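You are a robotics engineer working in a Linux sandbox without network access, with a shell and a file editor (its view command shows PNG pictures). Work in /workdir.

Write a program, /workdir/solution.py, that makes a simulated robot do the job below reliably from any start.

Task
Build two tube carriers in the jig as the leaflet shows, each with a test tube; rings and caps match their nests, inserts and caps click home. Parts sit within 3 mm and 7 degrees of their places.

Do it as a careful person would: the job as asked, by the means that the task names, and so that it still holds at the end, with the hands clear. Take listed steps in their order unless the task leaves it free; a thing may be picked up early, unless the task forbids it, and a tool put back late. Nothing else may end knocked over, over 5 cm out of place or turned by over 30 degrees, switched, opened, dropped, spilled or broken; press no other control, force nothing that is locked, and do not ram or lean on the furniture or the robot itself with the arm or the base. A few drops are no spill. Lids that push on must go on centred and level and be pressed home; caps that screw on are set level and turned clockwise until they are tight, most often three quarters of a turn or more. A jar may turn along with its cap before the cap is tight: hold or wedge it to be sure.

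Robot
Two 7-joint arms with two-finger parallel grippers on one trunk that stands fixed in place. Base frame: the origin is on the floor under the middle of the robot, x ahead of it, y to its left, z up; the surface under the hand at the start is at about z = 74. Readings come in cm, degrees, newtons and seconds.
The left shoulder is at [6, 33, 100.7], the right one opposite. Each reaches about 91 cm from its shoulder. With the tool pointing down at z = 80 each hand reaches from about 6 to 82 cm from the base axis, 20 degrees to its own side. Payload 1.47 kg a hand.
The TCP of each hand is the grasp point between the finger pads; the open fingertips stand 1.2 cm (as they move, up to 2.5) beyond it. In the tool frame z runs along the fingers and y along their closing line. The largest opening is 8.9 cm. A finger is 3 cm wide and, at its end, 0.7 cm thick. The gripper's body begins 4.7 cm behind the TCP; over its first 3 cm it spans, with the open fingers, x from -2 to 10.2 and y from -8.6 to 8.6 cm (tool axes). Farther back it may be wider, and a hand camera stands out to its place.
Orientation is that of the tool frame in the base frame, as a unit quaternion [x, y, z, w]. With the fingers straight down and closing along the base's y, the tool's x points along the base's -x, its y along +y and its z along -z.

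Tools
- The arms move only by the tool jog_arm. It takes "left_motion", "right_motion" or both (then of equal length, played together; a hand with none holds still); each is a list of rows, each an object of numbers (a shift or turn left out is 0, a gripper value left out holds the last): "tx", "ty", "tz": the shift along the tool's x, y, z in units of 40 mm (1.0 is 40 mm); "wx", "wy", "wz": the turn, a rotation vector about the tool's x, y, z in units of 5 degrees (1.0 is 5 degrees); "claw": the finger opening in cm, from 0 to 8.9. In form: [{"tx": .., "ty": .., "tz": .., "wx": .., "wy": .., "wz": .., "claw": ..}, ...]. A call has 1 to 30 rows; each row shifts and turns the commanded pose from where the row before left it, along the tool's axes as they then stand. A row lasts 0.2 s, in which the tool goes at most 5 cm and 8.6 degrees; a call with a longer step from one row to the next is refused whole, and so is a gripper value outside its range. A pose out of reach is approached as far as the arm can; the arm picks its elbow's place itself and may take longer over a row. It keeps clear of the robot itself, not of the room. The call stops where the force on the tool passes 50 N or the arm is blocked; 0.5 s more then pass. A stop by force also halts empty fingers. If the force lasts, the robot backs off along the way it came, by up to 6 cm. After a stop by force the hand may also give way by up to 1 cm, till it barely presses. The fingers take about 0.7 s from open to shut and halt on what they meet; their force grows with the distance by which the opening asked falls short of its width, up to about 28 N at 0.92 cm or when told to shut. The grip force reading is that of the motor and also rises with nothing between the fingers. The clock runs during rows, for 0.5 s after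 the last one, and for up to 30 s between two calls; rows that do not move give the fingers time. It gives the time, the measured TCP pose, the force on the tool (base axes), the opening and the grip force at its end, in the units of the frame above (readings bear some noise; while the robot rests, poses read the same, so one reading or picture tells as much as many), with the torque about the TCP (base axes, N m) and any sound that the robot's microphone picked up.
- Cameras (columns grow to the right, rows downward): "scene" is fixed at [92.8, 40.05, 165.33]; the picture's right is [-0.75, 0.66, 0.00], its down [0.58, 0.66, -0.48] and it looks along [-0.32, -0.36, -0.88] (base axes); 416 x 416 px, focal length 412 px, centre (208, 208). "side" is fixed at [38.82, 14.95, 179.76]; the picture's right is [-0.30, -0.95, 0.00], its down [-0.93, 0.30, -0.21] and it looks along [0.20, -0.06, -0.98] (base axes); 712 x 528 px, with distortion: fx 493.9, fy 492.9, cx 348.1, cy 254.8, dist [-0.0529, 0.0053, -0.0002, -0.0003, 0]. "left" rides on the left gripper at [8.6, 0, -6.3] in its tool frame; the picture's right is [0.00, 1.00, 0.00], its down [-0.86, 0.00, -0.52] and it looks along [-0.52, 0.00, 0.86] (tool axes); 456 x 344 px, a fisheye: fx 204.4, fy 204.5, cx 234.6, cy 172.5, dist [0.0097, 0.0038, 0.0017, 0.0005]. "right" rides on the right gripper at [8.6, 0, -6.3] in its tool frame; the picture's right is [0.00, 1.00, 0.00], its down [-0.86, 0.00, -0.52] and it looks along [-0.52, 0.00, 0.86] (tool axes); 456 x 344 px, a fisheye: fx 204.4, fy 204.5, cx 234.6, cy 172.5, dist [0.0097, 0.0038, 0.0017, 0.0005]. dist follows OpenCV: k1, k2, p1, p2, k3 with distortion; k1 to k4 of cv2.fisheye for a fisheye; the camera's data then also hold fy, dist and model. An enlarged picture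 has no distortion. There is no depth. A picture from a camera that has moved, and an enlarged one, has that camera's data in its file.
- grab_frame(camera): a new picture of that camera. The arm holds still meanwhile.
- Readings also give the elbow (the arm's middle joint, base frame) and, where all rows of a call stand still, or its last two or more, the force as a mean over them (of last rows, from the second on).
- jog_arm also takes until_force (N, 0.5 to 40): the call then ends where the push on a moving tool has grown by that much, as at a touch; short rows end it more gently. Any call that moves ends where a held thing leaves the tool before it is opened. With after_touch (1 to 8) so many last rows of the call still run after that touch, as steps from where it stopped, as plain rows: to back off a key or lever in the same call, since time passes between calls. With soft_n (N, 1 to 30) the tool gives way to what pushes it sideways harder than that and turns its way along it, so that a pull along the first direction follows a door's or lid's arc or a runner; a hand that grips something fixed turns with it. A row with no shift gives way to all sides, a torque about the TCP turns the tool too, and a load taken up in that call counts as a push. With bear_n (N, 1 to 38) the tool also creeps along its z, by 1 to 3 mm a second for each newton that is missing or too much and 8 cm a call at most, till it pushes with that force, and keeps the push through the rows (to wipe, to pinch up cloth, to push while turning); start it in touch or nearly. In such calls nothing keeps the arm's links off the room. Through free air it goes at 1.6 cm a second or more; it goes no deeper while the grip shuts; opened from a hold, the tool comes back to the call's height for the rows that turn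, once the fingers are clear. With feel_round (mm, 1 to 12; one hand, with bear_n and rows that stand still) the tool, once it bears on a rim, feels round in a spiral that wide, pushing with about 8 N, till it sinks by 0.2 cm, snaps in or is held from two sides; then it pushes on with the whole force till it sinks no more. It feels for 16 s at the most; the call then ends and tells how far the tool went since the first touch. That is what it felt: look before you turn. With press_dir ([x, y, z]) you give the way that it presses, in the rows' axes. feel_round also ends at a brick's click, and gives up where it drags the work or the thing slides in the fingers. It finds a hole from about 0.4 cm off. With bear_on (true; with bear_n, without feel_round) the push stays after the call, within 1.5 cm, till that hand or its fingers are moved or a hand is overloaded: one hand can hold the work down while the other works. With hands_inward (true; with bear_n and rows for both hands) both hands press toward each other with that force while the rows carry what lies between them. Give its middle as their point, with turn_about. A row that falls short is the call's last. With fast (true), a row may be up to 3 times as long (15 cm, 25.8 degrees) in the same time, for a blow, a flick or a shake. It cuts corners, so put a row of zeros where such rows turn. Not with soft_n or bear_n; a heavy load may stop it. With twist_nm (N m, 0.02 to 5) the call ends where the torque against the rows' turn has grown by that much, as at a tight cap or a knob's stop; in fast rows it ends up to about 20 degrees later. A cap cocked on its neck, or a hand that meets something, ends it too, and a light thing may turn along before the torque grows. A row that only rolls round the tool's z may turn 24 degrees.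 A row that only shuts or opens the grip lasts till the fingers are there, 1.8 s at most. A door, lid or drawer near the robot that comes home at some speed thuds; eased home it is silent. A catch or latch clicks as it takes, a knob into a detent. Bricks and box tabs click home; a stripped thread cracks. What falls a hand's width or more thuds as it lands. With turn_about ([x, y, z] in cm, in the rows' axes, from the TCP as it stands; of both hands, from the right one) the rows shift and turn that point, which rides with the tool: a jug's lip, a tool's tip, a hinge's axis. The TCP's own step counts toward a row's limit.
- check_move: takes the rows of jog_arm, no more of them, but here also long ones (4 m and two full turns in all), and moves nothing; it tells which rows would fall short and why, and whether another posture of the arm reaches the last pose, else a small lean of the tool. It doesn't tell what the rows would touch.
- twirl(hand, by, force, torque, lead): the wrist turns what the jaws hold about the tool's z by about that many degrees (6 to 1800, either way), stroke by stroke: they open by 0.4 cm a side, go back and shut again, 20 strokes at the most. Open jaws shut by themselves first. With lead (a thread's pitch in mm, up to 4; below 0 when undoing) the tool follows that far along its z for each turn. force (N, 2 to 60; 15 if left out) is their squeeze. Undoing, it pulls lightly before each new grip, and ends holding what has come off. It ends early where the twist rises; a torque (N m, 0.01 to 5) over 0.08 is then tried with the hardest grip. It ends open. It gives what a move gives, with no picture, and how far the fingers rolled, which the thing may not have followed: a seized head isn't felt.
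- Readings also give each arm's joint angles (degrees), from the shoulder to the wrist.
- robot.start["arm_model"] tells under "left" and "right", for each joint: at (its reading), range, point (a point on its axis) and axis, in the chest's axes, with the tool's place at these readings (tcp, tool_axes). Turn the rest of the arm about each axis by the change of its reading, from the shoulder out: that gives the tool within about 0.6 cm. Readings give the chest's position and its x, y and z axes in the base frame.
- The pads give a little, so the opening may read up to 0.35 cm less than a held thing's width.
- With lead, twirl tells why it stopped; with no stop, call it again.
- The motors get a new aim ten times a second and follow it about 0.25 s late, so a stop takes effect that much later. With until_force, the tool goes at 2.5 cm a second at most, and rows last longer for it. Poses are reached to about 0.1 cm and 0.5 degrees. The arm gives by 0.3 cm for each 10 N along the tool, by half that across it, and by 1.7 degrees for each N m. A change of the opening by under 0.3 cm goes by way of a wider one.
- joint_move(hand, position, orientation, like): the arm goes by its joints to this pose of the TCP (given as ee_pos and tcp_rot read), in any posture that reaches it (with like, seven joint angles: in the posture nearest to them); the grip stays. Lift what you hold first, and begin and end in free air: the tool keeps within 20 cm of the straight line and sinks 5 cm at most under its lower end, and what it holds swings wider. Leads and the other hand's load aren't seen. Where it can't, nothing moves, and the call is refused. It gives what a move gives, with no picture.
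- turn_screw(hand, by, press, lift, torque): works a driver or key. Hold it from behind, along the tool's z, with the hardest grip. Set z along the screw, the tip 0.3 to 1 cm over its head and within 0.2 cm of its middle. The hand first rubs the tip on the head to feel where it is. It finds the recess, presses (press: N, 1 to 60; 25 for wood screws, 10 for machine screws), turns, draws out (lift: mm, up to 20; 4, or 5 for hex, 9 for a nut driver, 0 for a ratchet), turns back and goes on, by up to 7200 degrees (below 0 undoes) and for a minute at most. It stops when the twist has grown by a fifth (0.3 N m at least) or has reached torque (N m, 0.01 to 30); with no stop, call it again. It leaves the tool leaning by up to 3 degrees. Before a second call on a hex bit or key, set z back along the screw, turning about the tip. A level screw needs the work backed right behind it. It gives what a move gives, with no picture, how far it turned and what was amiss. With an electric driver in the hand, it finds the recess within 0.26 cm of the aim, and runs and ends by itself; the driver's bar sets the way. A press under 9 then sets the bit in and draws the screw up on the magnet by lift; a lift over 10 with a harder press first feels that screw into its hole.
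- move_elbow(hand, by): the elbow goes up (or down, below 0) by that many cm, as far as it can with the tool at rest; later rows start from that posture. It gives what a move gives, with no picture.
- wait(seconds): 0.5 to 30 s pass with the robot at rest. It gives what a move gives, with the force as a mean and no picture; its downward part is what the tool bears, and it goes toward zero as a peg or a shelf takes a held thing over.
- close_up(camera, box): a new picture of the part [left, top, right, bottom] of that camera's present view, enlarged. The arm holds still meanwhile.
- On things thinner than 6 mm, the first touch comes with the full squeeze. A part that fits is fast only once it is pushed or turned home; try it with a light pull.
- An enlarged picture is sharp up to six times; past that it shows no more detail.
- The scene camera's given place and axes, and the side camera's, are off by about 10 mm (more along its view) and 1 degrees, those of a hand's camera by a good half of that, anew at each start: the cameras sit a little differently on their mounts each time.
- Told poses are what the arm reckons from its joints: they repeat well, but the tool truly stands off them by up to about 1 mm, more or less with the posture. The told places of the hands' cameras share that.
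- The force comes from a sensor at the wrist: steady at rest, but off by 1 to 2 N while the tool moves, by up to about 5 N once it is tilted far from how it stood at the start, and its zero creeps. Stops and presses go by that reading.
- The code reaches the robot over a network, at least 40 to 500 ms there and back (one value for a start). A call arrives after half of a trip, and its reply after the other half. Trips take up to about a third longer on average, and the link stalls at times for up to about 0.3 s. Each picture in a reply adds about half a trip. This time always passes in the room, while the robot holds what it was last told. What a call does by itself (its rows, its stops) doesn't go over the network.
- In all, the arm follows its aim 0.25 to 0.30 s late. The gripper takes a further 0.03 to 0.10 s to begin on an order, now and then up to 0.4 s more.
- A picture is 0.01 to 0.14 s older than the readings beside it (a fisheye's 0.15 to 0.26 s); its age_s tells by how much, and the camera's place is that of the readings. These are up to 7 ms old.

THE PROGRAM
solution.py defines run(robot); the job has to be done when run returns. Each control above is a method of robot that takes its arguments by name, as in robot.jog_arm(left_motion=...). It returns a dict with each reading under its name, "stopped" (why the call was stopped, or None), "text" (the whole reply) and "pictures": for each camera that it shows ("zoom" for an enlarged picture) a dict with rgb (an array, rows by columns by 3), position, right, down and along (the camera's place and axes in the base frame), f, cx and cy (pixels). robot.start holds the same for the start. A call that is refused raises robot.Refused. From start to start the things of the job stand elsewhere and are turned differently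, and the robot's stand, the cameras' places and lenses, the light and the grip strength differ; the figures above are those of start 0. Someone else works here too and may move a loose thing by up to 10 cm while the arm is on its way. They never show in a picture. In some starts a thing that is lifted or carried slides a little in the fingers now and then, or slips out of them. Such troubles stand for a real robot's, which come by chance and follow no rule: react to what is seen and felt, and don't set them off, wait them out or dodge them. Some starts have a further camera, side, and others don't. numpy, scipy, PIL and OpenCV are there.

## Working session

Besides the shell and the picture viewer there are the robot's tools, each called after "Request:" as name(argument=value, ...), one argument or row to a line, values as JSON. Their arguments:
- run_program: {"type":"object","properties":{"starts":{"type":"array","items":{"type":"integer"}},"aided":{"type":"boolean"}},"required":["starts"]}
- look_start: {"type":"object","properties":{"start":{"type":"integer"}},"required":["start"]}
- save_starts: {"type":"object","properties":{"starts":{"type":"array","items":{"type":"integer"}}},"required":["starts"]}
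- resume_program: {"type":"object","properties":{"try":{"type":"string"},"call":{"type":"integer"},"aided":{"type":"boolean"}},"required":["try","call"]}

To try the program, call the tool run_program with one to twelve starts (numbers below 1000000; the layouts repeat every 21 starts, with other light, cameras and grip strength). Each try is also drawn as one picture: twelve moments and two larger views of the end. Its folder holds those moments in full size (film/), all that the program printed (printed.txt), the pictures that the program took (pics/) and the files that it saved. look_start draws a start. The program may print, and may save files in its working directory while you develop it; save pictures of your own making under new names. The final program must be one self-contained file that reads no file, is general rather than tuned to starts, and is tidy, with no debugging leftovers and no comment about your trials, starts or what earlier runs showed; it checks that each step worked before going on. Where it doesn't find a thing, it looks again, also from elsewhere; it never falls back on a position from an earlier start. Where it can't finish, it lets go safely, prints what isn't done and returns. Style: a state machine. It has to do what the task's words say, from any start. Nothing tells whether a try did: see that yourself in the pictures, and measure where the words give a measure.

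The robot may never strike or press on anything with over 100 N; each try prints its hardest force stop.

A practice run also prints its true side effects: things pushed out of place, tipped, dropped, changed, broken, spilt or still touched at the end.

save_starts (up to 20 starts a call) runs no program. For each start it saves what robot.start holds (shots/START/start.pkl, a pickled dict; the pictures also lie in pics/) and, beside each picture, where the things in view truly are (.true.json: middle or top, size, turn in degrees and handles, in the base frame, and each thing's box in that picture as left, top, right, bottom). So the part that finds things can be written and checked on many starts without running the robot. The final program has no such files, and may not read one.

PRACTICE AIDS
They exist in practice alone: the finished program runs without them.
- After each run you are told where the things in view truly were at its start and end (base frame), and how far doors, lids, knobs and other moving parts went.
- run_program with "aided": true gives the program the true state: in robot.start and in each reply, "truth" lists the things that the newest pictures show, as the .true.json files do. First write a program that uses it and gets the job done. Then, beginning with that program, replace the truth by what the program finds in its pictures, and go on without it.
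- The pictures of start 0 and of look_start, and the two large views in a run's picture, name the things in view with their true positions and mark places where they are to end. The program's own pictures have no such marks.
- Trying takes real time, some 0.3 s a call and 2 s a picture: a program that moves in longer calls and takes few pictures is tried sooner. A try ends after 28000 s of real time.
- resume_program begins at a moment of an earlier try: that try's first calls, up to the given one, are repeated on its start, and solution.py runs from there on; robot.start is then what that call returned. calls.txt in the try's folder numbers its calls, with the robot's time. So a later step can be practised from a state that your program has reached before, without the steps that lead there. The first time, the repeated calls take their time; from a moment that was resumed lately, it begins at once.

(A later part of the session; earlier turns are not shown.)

```bash
cd /workdir && cat src/50_bench.py src/55_search.py
```

```text
# ---------------------------------------------------------------- the bench

@dataclass(eq=False)
class Part:
    kind: Kind
    colour: str
    solid: Solid
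    tried: list = field(default_factory=list)       # the grasps that have failed on it
    margin: float = 0.0                             # the room that the fingers should have round it

    def __str__(self):
        return f"{self.colour} {self.kind.name}"


@dataclass(eq=False)
class Nest:
    colour: str
    solid: Solid
    parts: dict = field(default_factory=dict)

    def seat(self, kind):
        """Where a part of this kind belongs."""
        return Solid(kind.shape, self.solid.at(kind.seat))

    def guide(self, kind):
        """What a part of this kind fits onto: a part or the nest itself."""
        return self.parts.get(kind.guide, self)

    def shift(self, way):
        for thing in [self, *self.parts.values()]:
            thing.solid = thing.solid.moved(way)


class Chart:
    """The bench from above: for each cell, whether bare table shows there."""

    CELL, CORNER, EXTENT = 0.2, np.array([26.0, -68.0]), np.array([80.0, 136.0])

    def __init__(self, views):
        cells = np.indices((self.EXTENT / self.CELL).astype(int)).transpose(1, 2, 0)
        self.places = np.dstack([self.CORNER + cells * self.CELL, np.full(cells.shape[:2], TABLE + TRAY_FLOOR)])
        nearest = np.full(cells.shape[:2], np.inf)
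        self.bare = np.zeros(cells.shape[:2], bool)
        for view in views:
            pixels, distance = view.project(self.places), np.linalg.norm(self.places - view.eye, axis=2)
            better = ((pixels >= 0) & (pixels <= view.size - 1)).all(2) & (distance < nearest)
            nearest[better], self.bare[better] = distance[better], view.coloured(pixels, "table")[better]
        self.seen = np.isfinite(nearest)

    def limits(self):
        """The lowest and the highest x and y of the table."""
        xs, ys = self.places[self.bare.mean(1) > 0.25, 0, 0], self.places[0, self.bare.mean(0) > 0.25, 1]
        return np.array([xs.min(), ys.min()]), np.array([xs.max(), ys.max()])

    def trays(self):
        """The places where a tray's rectangle has tray inside its border and table outside."""
        covered, bare = (self.seen & ~self.bare).astype(np.float32), self.bare.astype(np.float32)
        span = int((np.hypot(*TRAY_SIZE) / 2 + 1.5) / self.CELL)
        offsets = (np.indices((2 * span + 1,) * 2).transpose(1, 2, 0) - span) * self.CELL
        best, headings = np.zeros(covered.shape, np.float32), np.zeros(covered.shape)
        for heading in np.arange(0, 180, 1.5):
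            outside = (abs(offsets @ frame_about(UP, level(heading))[:2, :2]) - np.array(TRAY_SIZE) / 2).max(2)
            inner, outer = (outside < 0) & (outside > -1.2), (outside >= 0) & (outside < 1.2)
            scores = cv2.filter2D(covered, -1, inner / inner.sum()) + cv2.filter2D(bare, -1, outer / outer.sum()) - 1
            headings[scores > best], best = heading, np.maximum(best, scores)
        trays = []
        while best.max() > 0.6:
            cell = np.unravel_index(best.argmax(), best.shape)
            trays.append(slab(self.places[cell], headings[cell], TRAY_SIZE, TRAY_RIM))
            cv2.circle(best, (int(cell[1]), int(cell[0])), span, 0.0, -1)
        return trays

    def leaflet(self, trays):
        """The leaning leaflet, placed by the straight front edge of the largest thing that is not a tray."""
        low, high = self.limits()
        covered = self.seen & ~self.bare & ((self.places[..., :2] > low + 2) & (self.places[..., :2] < high - 2)).all(2)
        for tray in trays:
            covered &= (abs((self.places - tray.origin) @ tray.axes)[..., :2] > tray.high[:2] + 0.5).any(2)
        covered = cv2.morphologyEx(covered.astype(np.uint8), cv2.MORPH_CLOSE, np.ones((5, 5), np.uint8))
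        covered = cv2.morphologyEx(covered, cv2.MORPH_OPEN, np.ones((27, 27), np.uint8))
        _, labels, stats, _ = cv2.connectedComponentsWithStats(covered)
        if len(stats) < 2 or stats[1:, cv2.CC_STAT_AREA].max() * self.CELL ** 2 < 200:
            return None
        points = self.places[labels == 1 + stats[1:, cv2.CC_STAT_AREA].argmax()] * [1, 1, 0] + TABLE * UP
        headings = np.arange(-30, 30, 0.5)
        shallow = [np.ptp(np.percentile(points @ level(heading), [0.2, 6])) for heading in headings]
        heading = headings[np.argmin(shallow)]
        back, across, lean = level(heading), level(heading - 90), np.radians(LEAFLET_LEAN)
        front = np.percentile(points @ back, 0.5)
        ends = points[points @ back < front + 3.5] @ across
        slope = np.sin(lean) * back + np.cos(lean) * UP
        return Block(front * back + TABLE * UP, np.column_stack([across, slope, np.cross(across, slope)]),
                     np.array([ends.min(), 0, -LEAFLET_DEPTH]), np.array([ends.max(), LEAFLET_LENGTH, 0.2]))


class Bench:
    """Where everything on the bench is believed to be."""

    def __init__(self):
        self.nests, self.loose, self.holders = [], [], []
        self.trays, self.leaflet, self.limits = [], None, None

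    def chart(self, views):
        chart = Chart(views)
        self.limits, self.trays = chart.limits(), chart.trays()
        self.leaflet = chart.leaflet(self.trays)

    @property
    def jig(self):
        one, other = (nest.solid.base for nest in self.nests)
        return slab((one + other) / 2, heading_of(other - one), JIG_SIZE, JIG_TOP)

    def floor(self, point):
        """The height of the surface under the point."""
        if self.nests and self.jig.covers(point, -0.4):
            return TABLE + JIG_TOP
        return TABLE + TRAY_FLOOR * any(tray.covers(point) for tray in self.trays)

    def on_table(self, point, margin=0.0):
        return bool(np.all((point[:2] > self.limits[0] + margin) & (point[:2] < self.limits[1] - margin)))

    def solids(self, *but):
        """The solids on the bench, without those of the given parts and nests."""
        things = self.loose + [thing for nest in self.nests for thing in [nest, *nest.parts.values()]]
        return [thing.solid for thing in things if thing not in but] + self.holders

    def blockers(self, near, *but):
        """What may stand in a camera's way near the point."""
        return [solid for solid in self.solids(*but) if apart(solid.middle, near) < 13]

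    def obstacles(self, *but):
        """Points on everything that a hand must keep clear of."""
        points = [solid.skin() for solid in self.solids(*but)] + [tray.top(0.22, rim=0.5) for tray in self.trays]
        if self.nests:
            points.append(self.jig.top(0.45))
        if self.leaflet:
            face = self.leaflet.top(1.0)
            points += [face, self.leaflet.top(1.0, rim=0) * [1, 1, 0] + (TABLE + 0.3) * UP]
        return np.vstack(points or [np.zeros((1, 3))])


# ---------------------------------------------------------------- finding things

SURE, LIKELY, FAIR, POSSIBLE = 0.56, 0.45, 0.35, 0.28         # qualities of fits
WIDE = (7, 5, 3.5, 2.5, 1.6, 1.2, 1.0, 1.0)      # search widths for a fit from a rough guess


def colour_share(view, solid, colour, blockers=()):
    """The share of the solid's surface in view that has this colour."""
    points = solid.faces(view.eye, 0.25)
    points = points[view.shows(points, blockers)]
    return float(view.coloured(view.project(points), colour).mean()) if len(points) else 0.0


def standing_out(view, solid):
    """The share of the solid's surroundings in the picture whose colour differs from that of its surface."""
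    if solid.shape.clear and abs(solid.axis[2]) > 0.7:
        return 1.0
    surface = view.project(solid.faces(view.eye, 0.15 if solid.shape.clear else 0.25))
    hull = cv2.convexHull((surface if solid.shape.clear else view.project(solid.skin())).astype(np.float32))[:, 0]
    around = np.vstack([np.linspace(a, b, int(np.linalg.norm(b - a)) + 1) for a, b in zip(hull, np.roll(hull, -1, 0))])
    around += unit(around - hull.mean(0)) * 0.35 / view.pixel_size(solid.middle)
    own = np.median(view.tints(surface), axis=1)
    unlike = abs(np.transpose(view.tints(around)) - own) > [0.06 + 0.4 * abs(own[0] - 0.1), 0.15, 0.08 + 2 * abs(own[0] - 0.22)]
    return float(unlike.any(1).mean())


def smoothness(view, solid, blockers=()):
    """The share of the solid's surface that shows no edges but its own. Print has a low one."""
    points, pixel = solid.faces(view.eye, 0.13), view.pixel_size(solid.middle)
    pixels, own = view.project(points[view.shows(points, blockers)]), view.project(solid.edges(view.eye, 0.08)[0])
    pixels = pixels[cdist(pixels, own).min(1) > max(0.15 / pixel, 3)]
    if len(pixels) < 10:
        return 1.0
    steps = [np.subtract(*(view.tints(pixels + side * way * 0.06 / pixel)[2] for side in (1, -1))) for way in np.eye(2)]
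    return float((np.hypot(*steps) < 0.2).mean())


def likeness(view, solid, blockers):
    """A factor on a fit's quality for how much the picture shows a thing of its own there."""
    return (0.4 + 0.6 * standing_out(view, solid)) * min(1.0, smoothness(view, solid, blockers) / 0.85) ** 1.5


def locate(view, solid, colour, reach, spread, blockers=(), axes=np.eye(3), depths=(0,)):
    """The best fit of a solid of this colour within `reach` of where it is expected, tried at each depth."""
    best, ray = Fit(solid, 0.0, 0.0, np.eye(3)), unit(solid.middle - view.eye)
    for depth in depths:
        for _, guess in slide(view, solid.moved(depth * ray), reach, blockers, 2):
            fit = refine(view, guess, spread, blockers, axes)
            fit.quality *= min(1.0, colour_share(view, fit.solid, colour, blockers) / 0.7)
            best = max(best, fit, key=lambda f: f.quality)
    return best


def locate_held(view, hand, expected, colour):
    """The fit of a part between the fingers, where it may have slid or swung."""
    best = locate(view, expected, colour, 0.35, [0.12, 0.15, 0.08, 0.5, 2, 0.5], axes=hand.axes)
    if best.quality > 0.66:
        return best
    best.quality += 0.06
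    pads, across = hand.point + (tip_depth(hand.opening) - 0.4) * hand.axes[:, 2], hand.axes[:, 1]
    for swing, sag in itertools.product(range(-40, 41, 10), (0, 0.5, 1.0)):
        swung = expected.turned(Rotation.from_rotvec(np.radians(swing) * across), pads).moved(-sag * UP)
        for _, guess in slide(view, swung, 1.5):
            if abs((guess.middle - hand.point) @ across) < 0.45:
                fit = refine(view, guess, [0.3, 0.15, 0.4, 0.5, 8, 0.5], axes=hand.axes, widths=WIDE)
                fit.quality *= min(1.0, colour_share(view, fit.solid, colour) / 0.7, fit.in_view / 0.4)
                best = max(best, fit, key=lambda f: f.quality)
    return best


def hollowness(view, kind, solid):
    """How much darker the middle of the solid's plain end looks than its rim, or None if that end is turned away."""
    end = solid.middle + solid.axis * kind.plain_end * solid.shape.height / 2
    if unit(view.eye - end) @ solid.axis * kind.plain_end < 0.25:
        return None
    frame, radius = frame_about(solid.axis, level(0)), solid.shape.radius
    rings = [end + circle(share * radius, 0, 0.05) @ frame.T for share in (0.45, 0.91)]
    rings = [ring[view.shows(ring)] for ring in rings]
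    if min(map(len, rings)) < 10:
        return None
    middle, rim = (np.mean(view.tints(view.project(ring))[2]) for ring in rings)
    return float(rim - middle)


def plainness(view, kind, solid):
    """A factor on the trust in a pose that has the part's plain end toward the camera, by whether it looks plain."""
    hollow = hollowness(view, kind, solid)
    return 1.0 if hollow is None else 1.1 if hollow < kind.relief else 0.6


def evidence(view, kind, fit):
    """A measure for comparing unlike poses: one that accounts for more edges counts for more, and so does standing upright."""
    length = fit.solid.edges(view.eye, 0.1)[2].sum() * 0.1
    return fit.quality * np.sqrt(length) * plainness(view, kind, fit.solid) * (1.08 if fit.solid.axis[2] > 0.995 else 1.0)


def locate_anyhow(view, bench, kind, colour, place, reach, known):
    """The best fit of a part that lies in any way within `reach` of the place, even on top of the known solids."""
    def is_new(solid):
        return not any(other.shape is solid.shape and apart(other.middle, solid.middle) < 1.2 for other in known)

    def fitted(solid):
        for widths in (WIDE, WIDE[2:]):
            fit = refine(view, solid, [0.5, 0.5, 0.8, 12, 12, 12], known, widths=widths)
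            solid = fit.solid
        fit.quality *= min(1.0, colour_share(view, solid, colour, known) / 0.7, fit.in_view / 0.5)
        fit.quality *= likeness(view, solid, known) * is_new(solid)
        fit.quality *= solid.skin()[:, 2].min() > bench.floor(solid.middle) - 0.9
        return fit

    floor, guesses = bench.floor(place), []
    top = max([floor + 1] + [solid.skin()[:, 2].max() for solid in known if apart(solid.middle, place) < reach])
    axes = [np.cos(lean) * UP + np.sin(lean) * level(heading) for lean in np.radians(np.arange(0, 91 if kind.symmetric else 181, 18))
            for heading in np.linspace(0, 360, int(19 * np.sin(lean)) + 1, endpoint=False)]
    for axis, height in itertools.product(axes, np.arange(floor, min(top + 0.7, floor + 6), 1.4)):
        solid = centred(kind.shape, place, axis).resting_on(height)
        for score, guess in slide(view, solid, reach, peaks=2, cell=0.08):
            turn = np.cross(unit(solid.middle - view.eye), unit(guess.middle - view.eye))
            if is_new(guess):
                guesses.append((score, guess.turned(Rotation.from_rotvec(turn), guess.middle)))
    guesses = sorted(guesses, key=lambda guess: -guess[0])[:150]
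    guesses.sort(key=lambda guess: -guess[0] * colour_share(view, guess[1], colour))
    nothing = Fit(Solid(kind.shape, place), 0.0, 0.0, np.eye(3))
    best = max([nothing] + [fitted(solid) for _, solid in guesses[:24]], key=lambda fit: fit.quality)
    if best.quality < POSSIBLE:
        return best
    core, axis = best.solid.at(kind.shape.core), best.solid.axis
    ray = unit(core - view.eye)
    mirrored = 2 * (axis @ ray) * ray - axis
    rivals = [fitted(guess) for other in (axis, -axis, mirrored, -mirrored, UP) for depth in (0, -0.8, 0.8)
              for _, guess in slide(view, Solid(kind.shape, core + depth * ray - kind.shape.core * other, other), 1.0, cell=0.05)]
    best = max([best] + rivals, key=lambda fit: evidence(view, kind, fit))
    best.solid = settled(view, kind, best.solid, bench.floor(best.solid.middle))
    return best


def settled(view, kind, solid, floor):
    """The solid upright if it nearly is, and on the floor if it nearly is, at the same place in the picture."""
    axis = -solid.axis if kind.symmetric and solid.axis[2] < 0 else solid.axis
    solid = centred(solid.shape, solid.middle, np.sign(axis[2]) * UP if abs(axis[2]) > 0.996 else axis)
    height = solid.resting_on(floor).middle[2]
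    if solid.middle[2] - height < 0.3:
        return centred(solid.shape, view.on_level(view.project(solid.middle), height), solid.axis)
    return solid


def identify(view, bench, kind, colour, place, *but):
    """The best fit of a part of this kind, in any posture, near the place in a close picture."""
    fits = [fit for fit in search([view], bench, kind.shape, colour, known=bench.solids(*but))[:1] if fit.quality > FAIR]
    if not fits or fits[0].quality * plainness(view, kind, fits[0].solid) < 0.66:
        fits.append(locate_anyhow(view, bench, kind, colour, place, 4.0, bench.blockers(place, *but)))
    return max(fits, key=lambda fit: evidence(view, kind, fit))


def toppled_poses(kind):
    """The ways other than upright in which a part rests on a level surface, with its middle over the origin."""
    shape, poses = kind.shape, []
    corners = shape.profile - [0, shape.height / 2]
    hull = cv2.convexHull(np.vstack([corners, corners * [-1, 1]]).astype(np.float32))[:, 0].astype(float)
    for a, b in zip(hull, np.roll(hull, -1, 0)):
        way = unit(b - a)
        outward, upward = way[::-1] * [1, -1] * np.sign(a @ (way[::-1] * [1, -1]))
        stable = np.linalg.norm(b - a) > 0.6 and a @ way < 0.2 and b @ way > -0.2
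        if stable and outward > -0.01 and -0.9 < upward < (0.9 if kind.symmetric else 1.1):
            headings = range(0, 1 if outward < 0.01 else 180 if kind.symmetric else 360, 15)
            axes = [outward * level(heading) - upward * UP for heading in headings]
            poses.append([centred(shape, np.zeros(3), axis).resting_on(0) for axis in axes])
    return poses


def come_to_rest(kind, solid, floor):
    """The pose into which the solid falls when it is let go on a level floor."""
    axis = -solid.axis if kind.symmetric and solid.axis[2] < 0 else solid.axis
    lean = angle_between(axis, UP)
    if lean < kind.tipping + 3:
        return centred(solid.shape, solid.middle, UP).resting_on(floor)
    outward, _, upward = min((poses[0].axis for poses in toppled_poses(kind)), key=lambda other: abs(angle_between(other, UP) - lean))
    return centred(solid.shape, solid.middle, outward * level(heading_of(axis)) + upward * UP).resting_on(floor)


def seeds(view, shape, colour, pitch):
    """Pixels about `pitch` apart that have enough edges of this colour round them for the shape."""
    pixel = view.pixel_size(view.on_level(view.size / 2, TABLE))
    pixels = np.indices(view.size[::-1]).transpose(1, 2, 0)[..., ::-1]
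    tinted = cv2.dilate(view.coloured(pixels, colour).astype(np.uint8), np.ones((3, 3), np.uint8)) > 0
    edges = tinted & (np.linalg.norm(view.slopes(1)[0], axis=2) > 0.55)
    window, step = int((2 * shape.radius + pitch) / pixel), max(int(pitch / pixel), 3)
    counts = cv2.boxFilter(edges.astype(np.float32), -1, (window, window), normalize=False)
    grid = np.s_[step // 2::step, step // 2::step]
    return pixels[grid][counts[grid] > 7 * shape.radius / pixel]


def search(views, bench, shape, colour, poses=None, floor=None, known=(), depths=(0,)):
    """Fits of the shape, upright or in one of the poses, best first. Places that the known solids take up are left out."""
    floor, poses, guesses = floor or bench.floor, poses or [Solid(shape, np.zeros(3))], []
    for view in views:
        for pixel in seeds(view, shape, colour, 1.6):
            place = view.on_level(pixel, TABLE + poses[0].middle[2])
            place = view.on_level(pixel, floor(place) + poses[0].middle[2])
            hidden = bench.leaflet and bench.leaflet.hides(place[None], view.eye)[0]
            if hidden or not bench.on_table(place) or any(overlap(shape, place, solid, 1.2) for solid in known):
                continue
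            matches = [match for pose in poses for match in slide(view, pose.moved(place - pose.middle), 0.9)]
            score, solid = max(matches, key=lambda match: match[0], default=(0.0, None))
            if score > 0.25 and colour_share(view, solid, colour) > 0.25:
                guesses.append((score, view, solid))
    fits, tried = [], []
    for _, view, solid in sorted(guesses, key=lambda guess: -guess[0]):
        if len(tried) < 30 and all(apart(solid.middle, place) > 0.6 for place in tried):
            tried.append(solid.middle)
            place = view.on_level(view.project(solid.middle), floor(solid.middle) + poses[0].middle[2])
            fits.append(judge(views, solid.moved(place - solid.middle), colour, known, depths))
    fits = [fit for fit in fits if not any(overlap(shape, fit.solid.middle, solid) for solid in known)]
    return sorted(fits, key=lambda fit: -fit.quality)


def judge(views, solid, colour, known=(), depths=(0,)):
    """The solid's fit to all the views that show it: its mean pose and its mean quality."""
    blockers = [other for other in known if apart(other.middle, solid.middle) < 8]
    spread = [0.3, 0.3, 0.02 + max(depths) / 2, 0, 0, 0 if abs(solid.axis[2]) > 0.99 else 10]
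    views = [view for view in views if view.shows(solid.middle[None])[0]]
    fits = [locate(view, solid, colour, 0.5, spread, blockers, depths=depths) for view in views]
    weights = np.array([fit.in_view ** 4 for fit in fits])
    if weights.sum() < 0.1:
        return Fit(solid, 0.0, 0.0, np.eye(3))
    qualities = np.array([fit.quality * likeness(view, fit.solid, blockers) for view, fit in zip(views, fits)])
    trust = weights * qualities ** 4 + 1e-9
    solid = Solid(solid.shape, trust @ [fit.solid.base for fit in fits] / trust.sum(), unit(trust @ [fit.solid.axis for fit in fits]))
    return Fit(solid, float(weights @ qualities / (weights.sum() + 0.1)), float(weights.max()), np.eye(3))


def sighted(views, bench, thing):
    """Whether one of the views shows the part or the nest about where it is believed to be."""
    blockers = bench.blockers(thing.solid.middle, thing)
    return any(locate(view, thing.solid, thing.colour, 0.7, [0.3, 0.3, 0.1, 2, 2, 0], blockers).quality > LIKELY for view in views)


def is_placed(kind, solid, seat):
    """Whether the solid is in its seat or, if it has yet to click, just above it."""
    off = solid.middle - seat.middle
    upright = angle_between(solid.axis, seat.axis) < (8 if kind.sways else 3.5)
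    return upright and np.hypot(*off[:2]) < 0.55 and -0.3 < off[2] < (0.8 if kind.clicks else 0.3)


def overlap(shape, middle, solid, tolerance=0.3):
    """Whether a shape with this middle would take up the solid's place."""
    along = np.clip((middle - solid.base) @ solid.axis, 0, solid.shape.height)
    return apart(middle, solid.at(along)) < shape.radius + solid.shape.radius - tolerance


def find_nests(views, bench):
    """The best pair of a yellow and a blue nest that lie as far apart as the jig has them."""
    colours = KINDS["cap"].colours
    found = [[fit for view in views
              for fit in search([view], bench, NEST, colour, floor=lambda _: TABLE + JIG_TOP, depths=(-1.5, 0, 1.5))]
             for colour in colours]
    pairs = [pair for pair in itertools.product(*found) if min(fit.quality for fit in pair) > 0.2
             and abs(apart(pair[0].solid.base, pair[1].solid.base) - NEST_GAP) < 2.5]
    best = max(pairs, key=lambda pair: pair[0].quality + pair[1].quality, default=())
    return [Nest(colour, Solid(NEST, np.array([*fit.solid.base[:2], TABLE + JIG_TOP]))) for colour, fit in zip(colours, best)]


def find_holders(views, bench):
    """The empty tube holders that are part of one of the trays."""
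    pairs = [[judge(views, Solid(HOLDER, tray.origin + tray.axes @ [way * x, way * y, TRAY_FLOOR]), "black") for x, y in HOLDER_PLACES]
             for tray in bench.trays for way in (1, -1)]
    pairs = [pair for pair in pairs if pair[0].quality + pair[1].quality > 0.5]
    return [fit.solid for fit in max(pairs, key=lambda pair: pair[0].quality + pair[1].quality, default=[])]


def fit_mount(camera, sightings, nests):
    """Solves for the camera's mount and the nests' places from (view, nest, fit) sightings, and gives the misfit."""
    terms = []
    for view, nest, fit in sightings:
        seen = (fit.solid.middle - view.eye) @ view.axes
        spread = np.linalg.inv(view.axes.T @ fit.information @ view.axes) + 0.025 ** 2 * np.eye(3) + np.outer(seen, seen) * 0.006 ** 2
        terms.append((view, nests.index(nest), seen, np.linalg.cholesky(np.linalg.inv(spread)).T))
    believed = np.array([nest.solid.middle for nest in nests])

    def misfits(values):
        turn, places = Rotation.from_rotvec(values[3:6]).as_matrix(), values[6:].reshape(-1, 3)
        found = [root @ (((places[index] - view.told_eye) @ view.told_axes - values[:3]) @ turn - seen)
                 for view, index, seen, root in terms]
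        return np.concatenate([*found, values[:6] / [0.4, 0.4, 0.8, 0.012, 0.012, 0.012],
                               ((places - believed) / [3, 3, 0.02]).ravel()])

    solution = least_squares(misfits, np.concatenate([camera.mount, believed.ravel()]), loss="soft_l1", f_scale=2)
    camera.mount = solution.x[:6]
    for nest, place in zip(nests, solution.x[6:].reshape(-1, 3)):
        nest.shift((place - nest.solid.middle) * [1, 1, 0])
    return float(np.sqrt(np.mean(solution.fun[:3 * len(terms)] ** 2)))
```

```bash
cd /workdir && cat src/60_plan.py tail.py lg.py
```

```text
# ---------------------------------------------------------------- planning

TWISTS = np.arange(-140, 141, 10)
TILTS = (0, -8, 8, -16, 16, -24, 24, -32, 32, -42, -52, -60)
CORNERS = np.array(list(itertools.product((0, 1), repeat=3)))


def boxes_for(closed, opening, held=None):
    """The hand's boxes, with the fingers swept from one opening to the other, and a box round what it holds."""
    boxes = np.concatenate([hand_boxes(opening), finger_boxes(closed)[[0, 4]]])
    if held is not None:
        boxes = np.concatenate([boxes, [[held.skin().min(0), held.skin().max(0)]]])
    return boxes


def box_corners(pose, boxes):
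    return pose.point + boxes[:, CORNERS, np.arange(3)].reshape(-1, 3) @ pose.axes.T


def lowest(pose, boxes):
    return box_corners(pose, boxes)[:, 2].min()


def clearance(pose, boxes, obstacles, limits=None):
    """The least distance, up to 3 cm, from the boxes to the obstacles and to the walls round the table."""
    corners = box_corners(pose, boxes)
    points = obstacles[((obstacles > corners.min(0) - 3) & (obstacles < corners.max(0) + 3)).all(1)]
    points = ((points - pose.point) @ pose.axes)[:, None]
    gaps = np.maximum(np.maximum(boxes[:, 0] - points, points - boxes[:, 1]), 0)
    gap = np.sqrt((gaps ** 2).sum(2).min(initial=9.0))
    if limits is None:
        return gap
    return min(gap, (limits[1] - corners[:, :2]).min(), corners[:, 1].min() - limits[0][1])


def crowding(gap):
    """The cost of passing something this closely."""
    return np.inf if gap < 0.12 else 6 * max(1 - gap, 0) ** 2 + 0.3 * max(2 - gap, 0)


def path(hand, bench, goal, boxes, headroom, but=()):
    """Poses up, across and down to the goal, crossing as low as the obstacles and the headroom allow."""
    start, obstacles = hand.pose, bench.obstacles(*but)
    for height in np.arange(min(start.point[2], goal.point[2]), TABLE + 36, 1.0):
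        up, over = (pose.moved(max(height - pose.point[2], 0) * UP) for pose in (start, goal))
        first, last = hand.drawn_in(up, start, goal), hand.drawn_in(over, start, goal)
        across = hand.route(first, last)
        steps = (pose for a, b in zip([first, *across], across) for pose in [a, *straight(a, b, 2.0)])
        if all(lowest(pose, boxes) > TABLE + headroom and clearance(pose, boxes, obstacles) > 1.2 for pose in steps):
            break
    rise = straight(start, up, 3.0) + [up] if up.point[2] > start.point[2] else []
    sink = [over] + straight(over, goal, 3.0) if over.point[2] > goal.point[2] else []
    return [hand.drawn_in(pose, start, goal) for pose in rise + across + sink]


def viewpoint(hand, bench, target, twist, tilt, distance):
    """A pose, clear above everything, whose camera looks at the target about as asked."""
    eye, axes = hand.lens_mount
    boxes, obstacles = hand_boxes(8.9), bench.obstacles()
    for farther, lean in sorted(itertools.product(range(0, 16, 2), range(-24, 48, 8)), key=lambda c: 3 * c[0] + abs(c[1])):
        pose = Pose(target, hand.bearing(target) + 180 + twist * (1 - abs(lean) / 60), np.clip(tilt - lean, -50, 0))
        pose = pose.moved(-pose.axes @ (eye + (distance + farther) * axes[:, 2]))
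        if hand.reaches(pose) and lowest(pose, boxes) > TABLE + 9.3 and clearance(pose, boxes, obstacles, bench.limits) > 2:
            return pose
    return None


def grip_pose(point, depth, heading, tilt, width, aside=0.0, lean=0.0):
    """The pose whose pads reach `depth` past the point, with the point amid the pads' stretch at its height.

    Depth and height count along a line that leans toward the heading by `lean`.
    """
    back, _, down = tool_axes(heading, -lean).T
    slant, way = np.radians(max(abs(tilt + lean), 0.01)), 1 if tilt + lean >= 0 else -1
    ahead = (min(depth / np.tan(slant), 2 * PAD * np.cos(slant)) - min(depth * np.tan(slant), 3)) / 2
    corner = point + depth * down + (way * ahead + aside) * back
    return Pose(corner - tool_axes(heading, tilt) @ [way * PAD, 0, tip_depth(width)], heading, tilt)


@dataclass
class Pinch:
    """A way for the pads to meet a part. One that is not `square` only serves to move the part as it lies."""

    cost: float
    point: np.ndarray
    depth: float
    width: float
    heading: float
    lean: float = 0.0
    square: bool = True
    tilts: tuple = TILTS
    spares: tuple = ((1.5, 0), (0.8, 0.7), (0.55, 2.5))      # how much wider the fingers come, and the cost of that


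def pinches(hand, bench, part):
    kind, solid, shape = part.kind, part.solid, part.kind.shape
    if abs(solid.axis[2]) < 0.7:
        point, along, floor = solid.at(kind.side_grip), heading_of(solid.axis), bench.floor(solid.middle)
        for turn in (0, 180):
            yield Pinch(0, point, min(point[2] - floor - 0.12, 1.0), shape.width_at(kind.side_grip), along + turn)
            yield Pinch(6, solid.middle, 0.55, shape.width_at(shape.height / 2), along + turn, square=False)
            if abs(solid.axis[2]) < 0.3:
                yield Pinch(2, solid.middle, 0.45, shape.height, along + turn + 90, square=False)
        return
    up = solid.axis * np.sign(solid.axis[2])
    top = solid.middle + up * shape.height / 2
    if solid.axis[2] > 0:
        below, depth, width = shape.height - kind.grip, kind.depth, kind.width
    else:
        below, depth, width = 0.5, 0.45, shape.width_at(0.7)
    for heading in hand.bearing(top) + 180 + TWISTS:
        lean, askew = np.degrees([np.arctan2(up @ level(heading), up[2]), abs(np.arcsin(up @ level(heading + 90)))])
        if askew < 20:
            yield Pinch(askew / 4, top - below * up, depth, width, heading, lean)
            for cost, hold in ((2.5, 0.8), (5, 0.42)):
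                if hold < below + depth - 0.2:
                    yield Pinch(askew / 4 + cost, top - hold / 2 * up, hold / 2, width, heading, lean)
        for side in (90, -90) if kind.wall and up[2] > 0.99 else ():
            point = top - 0.17 * UP + (shape.radius - kind.wall / 2 + 0.05) * level(heading + side)
            yield Pinch(1, point, 0.17, kind.wall, heading, square=False, tilts=(-42,), spares=((0.5, 0),))


def grasps(hand, bench, part):
    """(cost, pose, pinch) for the ways in which the hand might take the part, not yet checked for room."""
    for pinch in pinches(hand, bench, part):
        for tilt in pinch.tilts:
            asides = {0: (0, -0.7, 0.7, -1.1, 1.1), TILTS[-1]: (0, 0.8 * pinch.depth)}.get(tilt, (0,))
            asides = asides if part.solid.axis[2] > 0.7 or tilt == 0 else (0, -0.5, 0.5)
            for aside in asides if abs(tilt + pinch.lean) < 65 else ():
                pose = grip_pose(pinch.point, pinch.depth, pinch.heading, tilt, pinch.width, aside, pinch.lean)
                if hand.reaches(pose, 0.1):
                    strain = 6 * max(1 - hand.slack(pose), 0) + (hand.twist(pose) / 110) ** 2
                    yield pinch.cost + abs(tilt + pinch.lean) / 10 + 2 * abs(aside) ** 3 + strain, pose, pinch


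def upright_tilt(kind, held):
    """The tool's tilt at which the held part stands upright."""
    tilt = np.degrees(np.arctan2(-held.axis[0], -held.axis[2]))
    return wrap(tilt + 180) if kind.symmetric and abs(tilt + 15) > 90 else tilt


def put_pose(held, place, heading, tilt):
    """The pose that has the held solid's middle over the place and its lowest point at the place's height."""
    solid = out_of_tool(held, np.zeros(3), tool_axes(heading, tilt))
    return Pose(place - [*solid.middle[:2], solid.skin()[:, 2].min()], heading, tilt)


def best_put(hand, bench, part, held, width, place, tilt, nest=None, avoid=()):
    """(cost, pose) for the best way to put the held part at the place with this tilt."""
    best = np.inf, None
    if not -64 < tilt < 36:
        return best
    stack = [nest, *nest.parts.values()] if nest else []
    others, boxes = bench.obstacles(part, *stack), boxes_for(width, min(width + RELEASE, 8.9))
    under = np.vstack([thing.solid.skin() for thing in stack] or [np.zeros((1, 3))])
    first = put_pose(held, place, 0, tilt)
    if lowest(first, boxes) < bench.floor(place) + 0.08 or clearance(first, boxes, under) < 0.03:
        return best
    for twist in sorted(TWISTS, key=abs):
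        pose = put_pose(held, place, hand.bearing(place) + 180 + twist, tilt)
        cost = (twist / 110) ** 2 + sum(2.0 for heading in avoid if abs(wrap(pose.heading - heading)) < 40)
        if cost < best[0] and hand.reaches(pose) and hand.reaches(pose.moved(5 * UP)):
            eye = pose.point + pose.axes @ hand.lens_mount[0] + 2 * UP
            sight = circle(2.0, 1.0, 1.0) + place
            cost += crowding(clearance(pose, boxes, others, bench.limits) - 0.3)
            cost += 4 * sum(solid.hides(sight, eye).mean() for solid in bench.blockers(place, part, *stack))
            best = min(best, (cost, pose), key=lambda option: option[0])
    return best


def hover_pose(hand, bench, held, put, guide, lift):
    """A pose near the put pose and above it, from where the camera sees the guide past the held part."""
    boxes, obstacles, best = boxes_for(hand.opening, hand.opening, held), bench.obstacles(), (np.inf, put.moved(lift * UP))
    ahead, left = level(put.heading), level(put.heading + 90)
    for higher, forward, aside in itertools.product((0, 1.5, 3), np.arange(0, 4.1, 0.5), (0, -1.5, 1.5, -3, 3)):
        way = higher * UP + forward * ahead + aside * left
        pose, cost = put.moved(lift * UP + way), 0.05 * np.linalg.norm(way * [1, 1, 1.5]) + 0.03 * abs(aside)
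        if cost < best[0] and hand.reaches(pose):
            eye = pose.point + pose.axes @ hand.lens_mount[0]
            points, _, weights = guide.edges(eye, 0.3)
            hidden = out_of_tool(held, pose.point, pose.axes).hides(points, eye)
            for low, high in finger_boxes(hand.opening):
                hidden |= Block(pose.point, pose.axes, low, high).hides(points, eye)
            cost += weights @ hidden / weights.sum()
            if cost < best[0] and clearance(pose, boxes, obstacles, bench.limits) > 0.7:
                best = cost, pose
    return best[1]


def free_place(hands, bench, near, *but):
    """A bare spot on the table, near the solid, that both hands reach and that leaves room for a hand."""
    obstacles = bench.obstacles(*but)[::5]
    places = [np.array([x, y, TABLE]) for x in range(38, 62, 2) for y in range(-24, 25, 2)]
    places = [place for place in places if bench.floor(place) == TABLE]

    def cost(place):
        room = np.hypot(*(obstacles - place)[:, :2].T).min()
        far = max(apart(place, hand.shoulder) for hand in hands)
        return 10 * max(9 - room, 0) + 3 * max(far - 64, 0) + 0.1 * apart(place, near.middle)

    return min(places, key=cost)


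@dataclass
class Plan:
    """One trip of a part: to its nest, or to a spot on the table from where it can be taken in a better way."""

    cost: float
    hand: Hand
    part: Part
    nest: Nest
    grasp: Pose
    pinch: Pinch
    opening: float
    place: np.ndarray
    put: Pose
    to_nest: bool


def destinations(part, nest, spot, pose, pinch):
    """(cost, place, tool's tilt) for where a part taken in this way may go, and be better off there."""
    kind, moves = part.kind, apart(part.solid.middle, spot) > 6 or nest is None or not pinch.square
    tilt = upright_tilt(kind, into_tool(part.solid, pose.point, pose.axes))
    if pinch.square:
        if nest:
            yield 0, nest.seat(kind).base, tilt
        leans = ((8, 0), (10, kind.tipping / 2), (13, kind.tipping), (20, 90), (23, 115 if kind.tipping < 45 else 100))
        for (cost, lean), way in itertools.product(leans, (1, -1)):
            if lean < abs(wrap(pose.tilt - tilt)) - 15 or moves and lean < 90:
                yield cost, spot, wrap(tilt + way * lean)
    if moves:
        yield 10 + angle_between(part.solid.axis, UP) / 9, spot, pose.tilt


def plan_trip(hands, bench, part, nest=None, best=None):
    """The cheapest trip for the part toward the nest, or without a nest out of the way, unless `best` is cheaper."""
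    obstacles, floor = bench.obstacles(part), bench.floor(part.solid.middle)
    obstacles = obstacles[np.linalg.norm(obstacles - part.solid.middle, axis=1) < 38]
    spot = free_place(hands, bench, part.solid, *[part] * (nest is not None))
    options = [(cost + sum(1.5 for old in part.tried if abs(wrap(pose.heading - old.heading)) < 35), hand, pose, pinch)
               for hand in hands for cost, pose, pinch in grasps(hand, bench, part)]
    bound, puts = best.cost if best else np.inf, {}
    for cost, hand, pose, pinch in sorted(options, key=lambda option: option[0]):
        ends = [end for end in destinations(part, nest, spot, pose, pinch) if cost + end[0] < bound and -64 < end[2] < 36]
        if not ends or lowest(pose, hand_boxes(pinch.width)) < floor + 0.05:
            continue
        room, opening = np.inf, None
        for spare, extra in pinch.spares:
            if extra < min(room, bound - cost):
                wide = min(pinch.width + spare, 8.9)
                gap = clearance(pose, boxes_for(pinch.width, wide), obstacles, bench.limits)
                room, opening = min((room, opening or 0), (crowding(gap) + extra + 25 * (gap < part.margin), wide))
        held = into_tool(part.solid, pose.point, pose.axes)
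        for extra, place, tilt in ends:
            if cost + room + extra < bound:
                key = (hand.side, round(tilt), extra, pinch.width, *np.round(held.middle * 5), round(held.axis[0], 1))
                if key not in puts:
                    puts[key] = best_put(hand, bench, part, held, pinch.width, place, tilt, None if extra else nest)
                if cost + room + extra + puts[key][0] < bound:
                    bound = cost + room + extra + puts[key][0]
                    best = Plan(bound, hand, part, nest, pose, pinch, opening, place, puts[key][1], not extra)
        if cost >= bound:
            break
    return best




# ---- dev logging
import pickle, time, re
_T0=time.time();_LOG=open('log.txt','w');_B=[None];_N=[0];_FITS=[]
def _log(*a): _LOG.write(' '.join(str(x) for x in a)+'\n');_LOG.flush()
def _r(v,n=2): return str(np.round(np.asarray(v,float),n).tolist()).replace(' ','')
def _wrap_state(name):
    f=getattr(Builder,name)
    def g(self):
        _B[0]=self;_FITS.clear();t0=time.process_time();r=f(self);x=''
        if time.time()-_T0>3000 and r not in(State.FINISH,State.DONE): r=self.give_up('DEV time cap')
        if name=='choose' and r is State.INSPECT:
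            p=self.plan;x=f'{p.part} {self.nest and self.nest.colour} {p.hand.side} w{p.pinch.width:.1f} cost {p.cost:.1f} at {_r(p.part.solid.base,1)} ax {_r(p.part.solid.axis,1)} tw {p.hand.twist(p.grasp):.0f} tilt {p.grasp.tilt} op {p.opening-p.pinch.width:.1f} put tw {p.hand.twist(p.put):.0f} tilt {p.put.tilt:.0f} nest {p.to_nest}'
        if name=='calibrate': x=' '.join(_r(h.camera.mount[:3])+_r(np.degrees(h.camera.mount[3:])) for h in self.hands)+' '.join(_r(n.solid.base) for n in self.bench.nests)
        if name=='search': x=f'missing {dict(self.missing())} holders {len(self.bench.holders)}'
        if name in('inspect','align','check','review') and _FITS:
            x=' | '.join(f'q{f_.quality:.2f} v{f_.in_view:.1f} d{_r((f_.solid.base-s.base)@frame_about(UP,level(self.hand.pose.heading)))} a{angle_between(f_.solid.axis,s.axis):.1f}' for v,s,f_ in _FITS[:8])
            v=_FITS[0][0];im=((v.rgb[:,:,::-1]/255.)**.8*255).astype(np.uint8).copy()
            for v_,s,f_ in _FITS[:4]:
                if v_ is v:
                    for q in v.project(outline(v,f_.solid,(),6)[0]): cv2.circle(im,tuple(int(c) for c in np.round(q*16)),12,(0,255,0),-1,cv2.LINE_AA,4)
            _N[0]+=1;cv2.imwrite(f'o{_N[0]:03d}_{name}_{self.kind.name[:4]}.jpg',im);x=f'o{_N[0]:03d} '+x
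        _log(f'{name.upper()}>{r.name} t{self.link.readings["t"]:.0f} cpu{time.process_time()-t0:.0f} j3 {self.hand.read("joint angles")[2]:.0f}',x,self.trouble or '')
        return r
    setattr(Builder,name,g)
for _s in State:
    if _s is not State.DONE:_wrap_state(_s.name.lower())
_depth=[0]
def _wrap_fit(name):
    f=globals()[name]
    def g(view,solid,*a,**k):
        _depth[0]+=1
        try:r=f(view,solid,*a,**k)
        finally:_depth[0]-=1
        if not _depth[0]:_FITS.append((view,a[0] if name=='locate_held' else solid,r))
        return r
    globals()[name]=g
def _wrap_quiet(name):
    f=globals()[name]
    def g(*a,**k):
        _depth[0]+=1
        try:r=f(*a,**k)
        finally:_depth[0]-=1
        if not _depth[0] and _B[0].calibrated and len(_B[0].attempts):(r and r[0].quality>.3) and _log('   search',a[3],len(a[4] or []) if len(a)>4 else '',[(round(float(x.quality),2),_r(x.solid.middle,1),_r(x.solid.axis,1)) for x in r[:3]])
        return r
    globals()[name]=g
_wrap_fit('locate');_wrap_fit('locate_held');_wrap_fit('refine');_wrap_quiet('search')
_play=Link.play
def _p(self,motions,**lim):
    ok=_play(self,motions,**lim);r=self.readings;b=_B[0]
    extra={k:v for k,v in r.items() if k not in('pictures','text','t','truth') and not k.startswith(('left','right','chest','stopped','stops so'))}
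    txt=[l[:170] for l in r['text'].split('\n') if not re.match('left_|right_|chest|t:|stopped in row|stops so|heard',l) and 'joints allow' not in l]
    if txt: extra['txt']=txt
    if lim or not ok or extra or (len(motions)==1 and 'claw' in list(motions.values())[0][0] and len(list(motions.values())[0])==1):
        h=b.hand;x=''
        if b.held is not None and b.plan.to_nest:
            x='rel '+_r((b.underside()-b.nest.seat(b.kind).base)@frame_about(UP,level(h.pose.heading)))
        elif b.plan: x='err '+_r(h.point-b.plan.grasp.point)
        _log('    ',{k:v for k,v in lim.items() if k!='press_dir'},x,'F',_r(np.array(h.read('contact_force'))@frame_about(UP,level(h.pose.heading)),1),'w',h.opening,re.sub(r'stopped in row (\d+) \(\w+ hand\): the force on the tool changed by as much as was asked.*',r'TOUCH\1',str(r['stopped'] or ''))[:150],extra or '')
    return ok
Link.play=_p

_tp=Hand.take_posture
def _t(self,pose,j):
    j0=self.joints;_tp(self,pose,j);_log('     posture',self.side,_r(j0,0),_r(j,0),_r(self.joints,0))
Hand.take_posture=_t

_TRUTH=[[]];_TN={'ballast ring':'ballast ring','body':'carrier body','foot':'carrier foot','insert':'carrier insert','tube':'empty test tube','marker ring':'marker ring','cap':'test tube cap'}
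def _true(kind,near):
    c=[t for t in _TRUTH[0] if t['name']==_TN[kind.name]]
    if not c: return ''
    t=min(c,key=lambda t:apart(np.array(t['centre'],float),near));return f"TRUE {_r(t['centre'],1)} tilt {t.get('tilt')} yaw {t.get('yaw')}"
def _save(view,solid,name):
    im=((view.rgb[:,:,::-1]/255.)**.8*255).astype(np.uint8).copy()
    if solid is not None:
        for q in view.project(outline(view,solid,(),6)[0]): cv2.circle(im,tuple(int(c) for c in np.round(q*16)),12,(0,255,0),-1,cv2.LINE_AA,4)
    _N[0]+=1;cv2.imwrite(f'o{_N[0]:03d}_{name}.jpg',im);return f'o{_N[0]:03d}'
_anyhow=locate_anyhow
def locate_anyhow(view,bench,kind,*a):
    _depth[0]+=1;f=_anyhow(view,bench,kind,*a);_depth[0]-=1
    return f
_ident=identify
def identify(view,bench,kind,colour,place,*but):
    f=_ident(view,bench,kind,colour,place,*but);s=f.solid;o=_save(view,s,'ident_'+kind.name[:4])
    v=_B[0].hand.lens;pickle.dump(dict(pic=view.pic,mount=view.camera.mount,tc=view.camera.table_colour,blockers=[vars(b) for b in view.blockers],kind=kind.name,colour=colour,place=place,
        known=[(next((k for k in KINDS if KINDS[k].shape is x.shape),'nest' if x.shape is NEST else 'holder'),x.base,x.axis) for x in bench.solids(*but)],truth=_TRUTH[0]),open(o+'.pkl','wb'))
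    _log('  IDENT',o,kind.name,'at',_r(place,1),f'-> q{f.quality:.2f}',_r(s.middle,1),_r(s.axis),_true(kind,s.middle));return f
_vi=View.__init__
def _v(self,picture,*a):
    _vi(self,picture,*a);self.pic=picture
View.__init__=_v
class _Spy:
    def __init__(s,r): s._r=r
    def __getattr__(s,n):
        f=getattr(s._r,n)
        if n not in('close_up','grab_frame'): return f
        def g(**k):
            x=f(**k);_TRUTH[0]=(x.get('truth') or []);_TRUTH[0]=_TRUTH[0]['things'] if isinstance(_TRUTH[0],dict) else _TRUTH[0];return x
        return g
_insp=Builder.inspect
def _i(self):
    r=_insp(self)
    if _FITS and not self.kind.symmetric and _FITS[0][2].quality>.4:
        v,_,f=_FITS[0];k=self.kind;s=centred(k.shape,f.solid.middle,-f.solid.axis)
        if k.name=='foot': s=s.moved(-0.8*f.solid.axis)
        g=locate(v,s,self.part.colour,.4,[.3,.3,.02,0,0,0],self.bench.blockers(s.middle,self.part))
        _log('   flip',k.name,f'q{g.quality:.2f} ratio {evidence(v,k,g)/evidence(v,k,f):.2f}',[None if h is None else round(h,3) for h in (hollowness(v,k,f.solid),hollowness(v,k,g.solid))],_true(k,s.middle))
    return r
Builder.inspect=_i
_run=run
def run(robot):
    _STRESS.update(on='truth' in robot.start,rng=np.random.default_rng(int(np.asarray(robot.start['pictures']['left']['rgb']).sum())))
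    _STRESS['k0']=_STRESS['rng'].integers(0,6)
    _run(_Spy(robot))
_STRESS={'modes':{}}
def _mode(b):
    if not _STRESS['on'] or not b.held or not b.plan.to_nest: return None
    key=(b.kind.name,len(b.steps_left()))
    if key not in _STRESS['modes']:
        _STRESS['modes'][key]=_STRESS['rng'].choice(['none','carry','tumble','seat'],p=[.45,.15,.15,.25]) if list(KINDS).index(b.kind.name)>=_STRESS['k0'] else 'none'
    return key,_STRESS['modes'][key]
def _drop(b,rows,key):
    _log('  STRESS',key,_STRESS['modes'][key]);_STRESS['modes'][key]='none'
    rows[max(len(rows)-2,0)]['claw']=min(b.plan.pinch.width+.7,8.9);b.hand.play(rows+[{}]*4);b.hand.shift(1.5*UP);b.hand.grip(0)
_trav=Builder.travel
def _tr(self,goal,opening=None):
    m=_mode(self);h=self.hand;rng=_STRESS['rng']
    if m and m[1] in('carry','tumble'):
        poses=path(h,self.bench,goal,boxes_for(h.opening,h.opening,self.held),1.8);poses=poses[:max(3,int(len(poses)*rng.uniform(.25,.9)))]
        if m[1]=='tumble':
            p=poses[-1].moved(3*UP);q=Pose(p.point,p.heading,rng.uniform(-62,-35));poses+=[p]+h.route(p,q)+[q]*2
        _drop(self,h.rows(poses),m[0]);return False
    return _trav(self,goal,opening)
Builder.travel=_tr
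_seat=Builder.seat
def _s(self):
    m=_mode(self);h=self.hand
    if m and m[1]=='seat':
        way=self.aim-self.underside();u=_STRESS['rng'].uniform(.3,1.1)
        h.shift(way*[1,1,0]*min(u,1));_drop(self,[{},{}],m[0]);r=self.dropped();_log('SEAT>'+r.name);return r
    return _seat(self)
Builder.seat=_s
import sys,re
# compact anomaly view of a run log
for d in sys.argv[1:]:
    print('==',d);L=open(d+'/log.txt').read().replace('np.float64','').split('\n');L=[re.sub(r"'truth': .*",'',l) for l in L];L=[l for l in L if not(l.startswith('     {} ') and not re.search('stopped|heard|txt',l)) and not l.startswith('   flip')];blk=[];odd=False
    def flush():
        global blk,odd
        if odd:
            for l in blk: print(re.sub(r' cpu\d j3 \S+| ax \[-?0.0,-?0.0,1.0\]| nest True|stopped in row \d+ \(\w+ hand\): ','',l)[:W])
        blk=[];odd=False
    W=210;OK=('SURVEY>CALIBRATE','CALIBRATE>SEARCH','SEARCH>CHOOSE','CHOOSE>INSPECT','INSPECT>GRASP','GRASP>CARRY','CARRY>ALIGN','ALIGN>SEAT','SEAT>CHECK','CHECK>CHOOSE','CHOOSE>REVIEW','REVIEW>CHOOSE','CHOOSE>FINISH','FINISH>DONE');fr=po=0
    for l in L:
        if l.startswith('CHOOSE>'): flush()
        if l[:1].isupper() and not l.startswith(OK): odd=True
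        if re.search('txt|pop|thud|limit|blocked|left the',l) and 'feel_round' not in l: odd=True
        fr+='feel_round' in l;po+='posture' in l
        if l.startswith(('GRASP>CARRY','CARRY>ALIGN','SEAT>CHECK','   search','     posture')) or (' err [' in l and not re.search('txt|heard|TOUCH|stopped',l)): continue
        blk.append(l)
    flush();print('feel',fr,'postures',po,'|',[l[:60] for l in L if l][-1])
```

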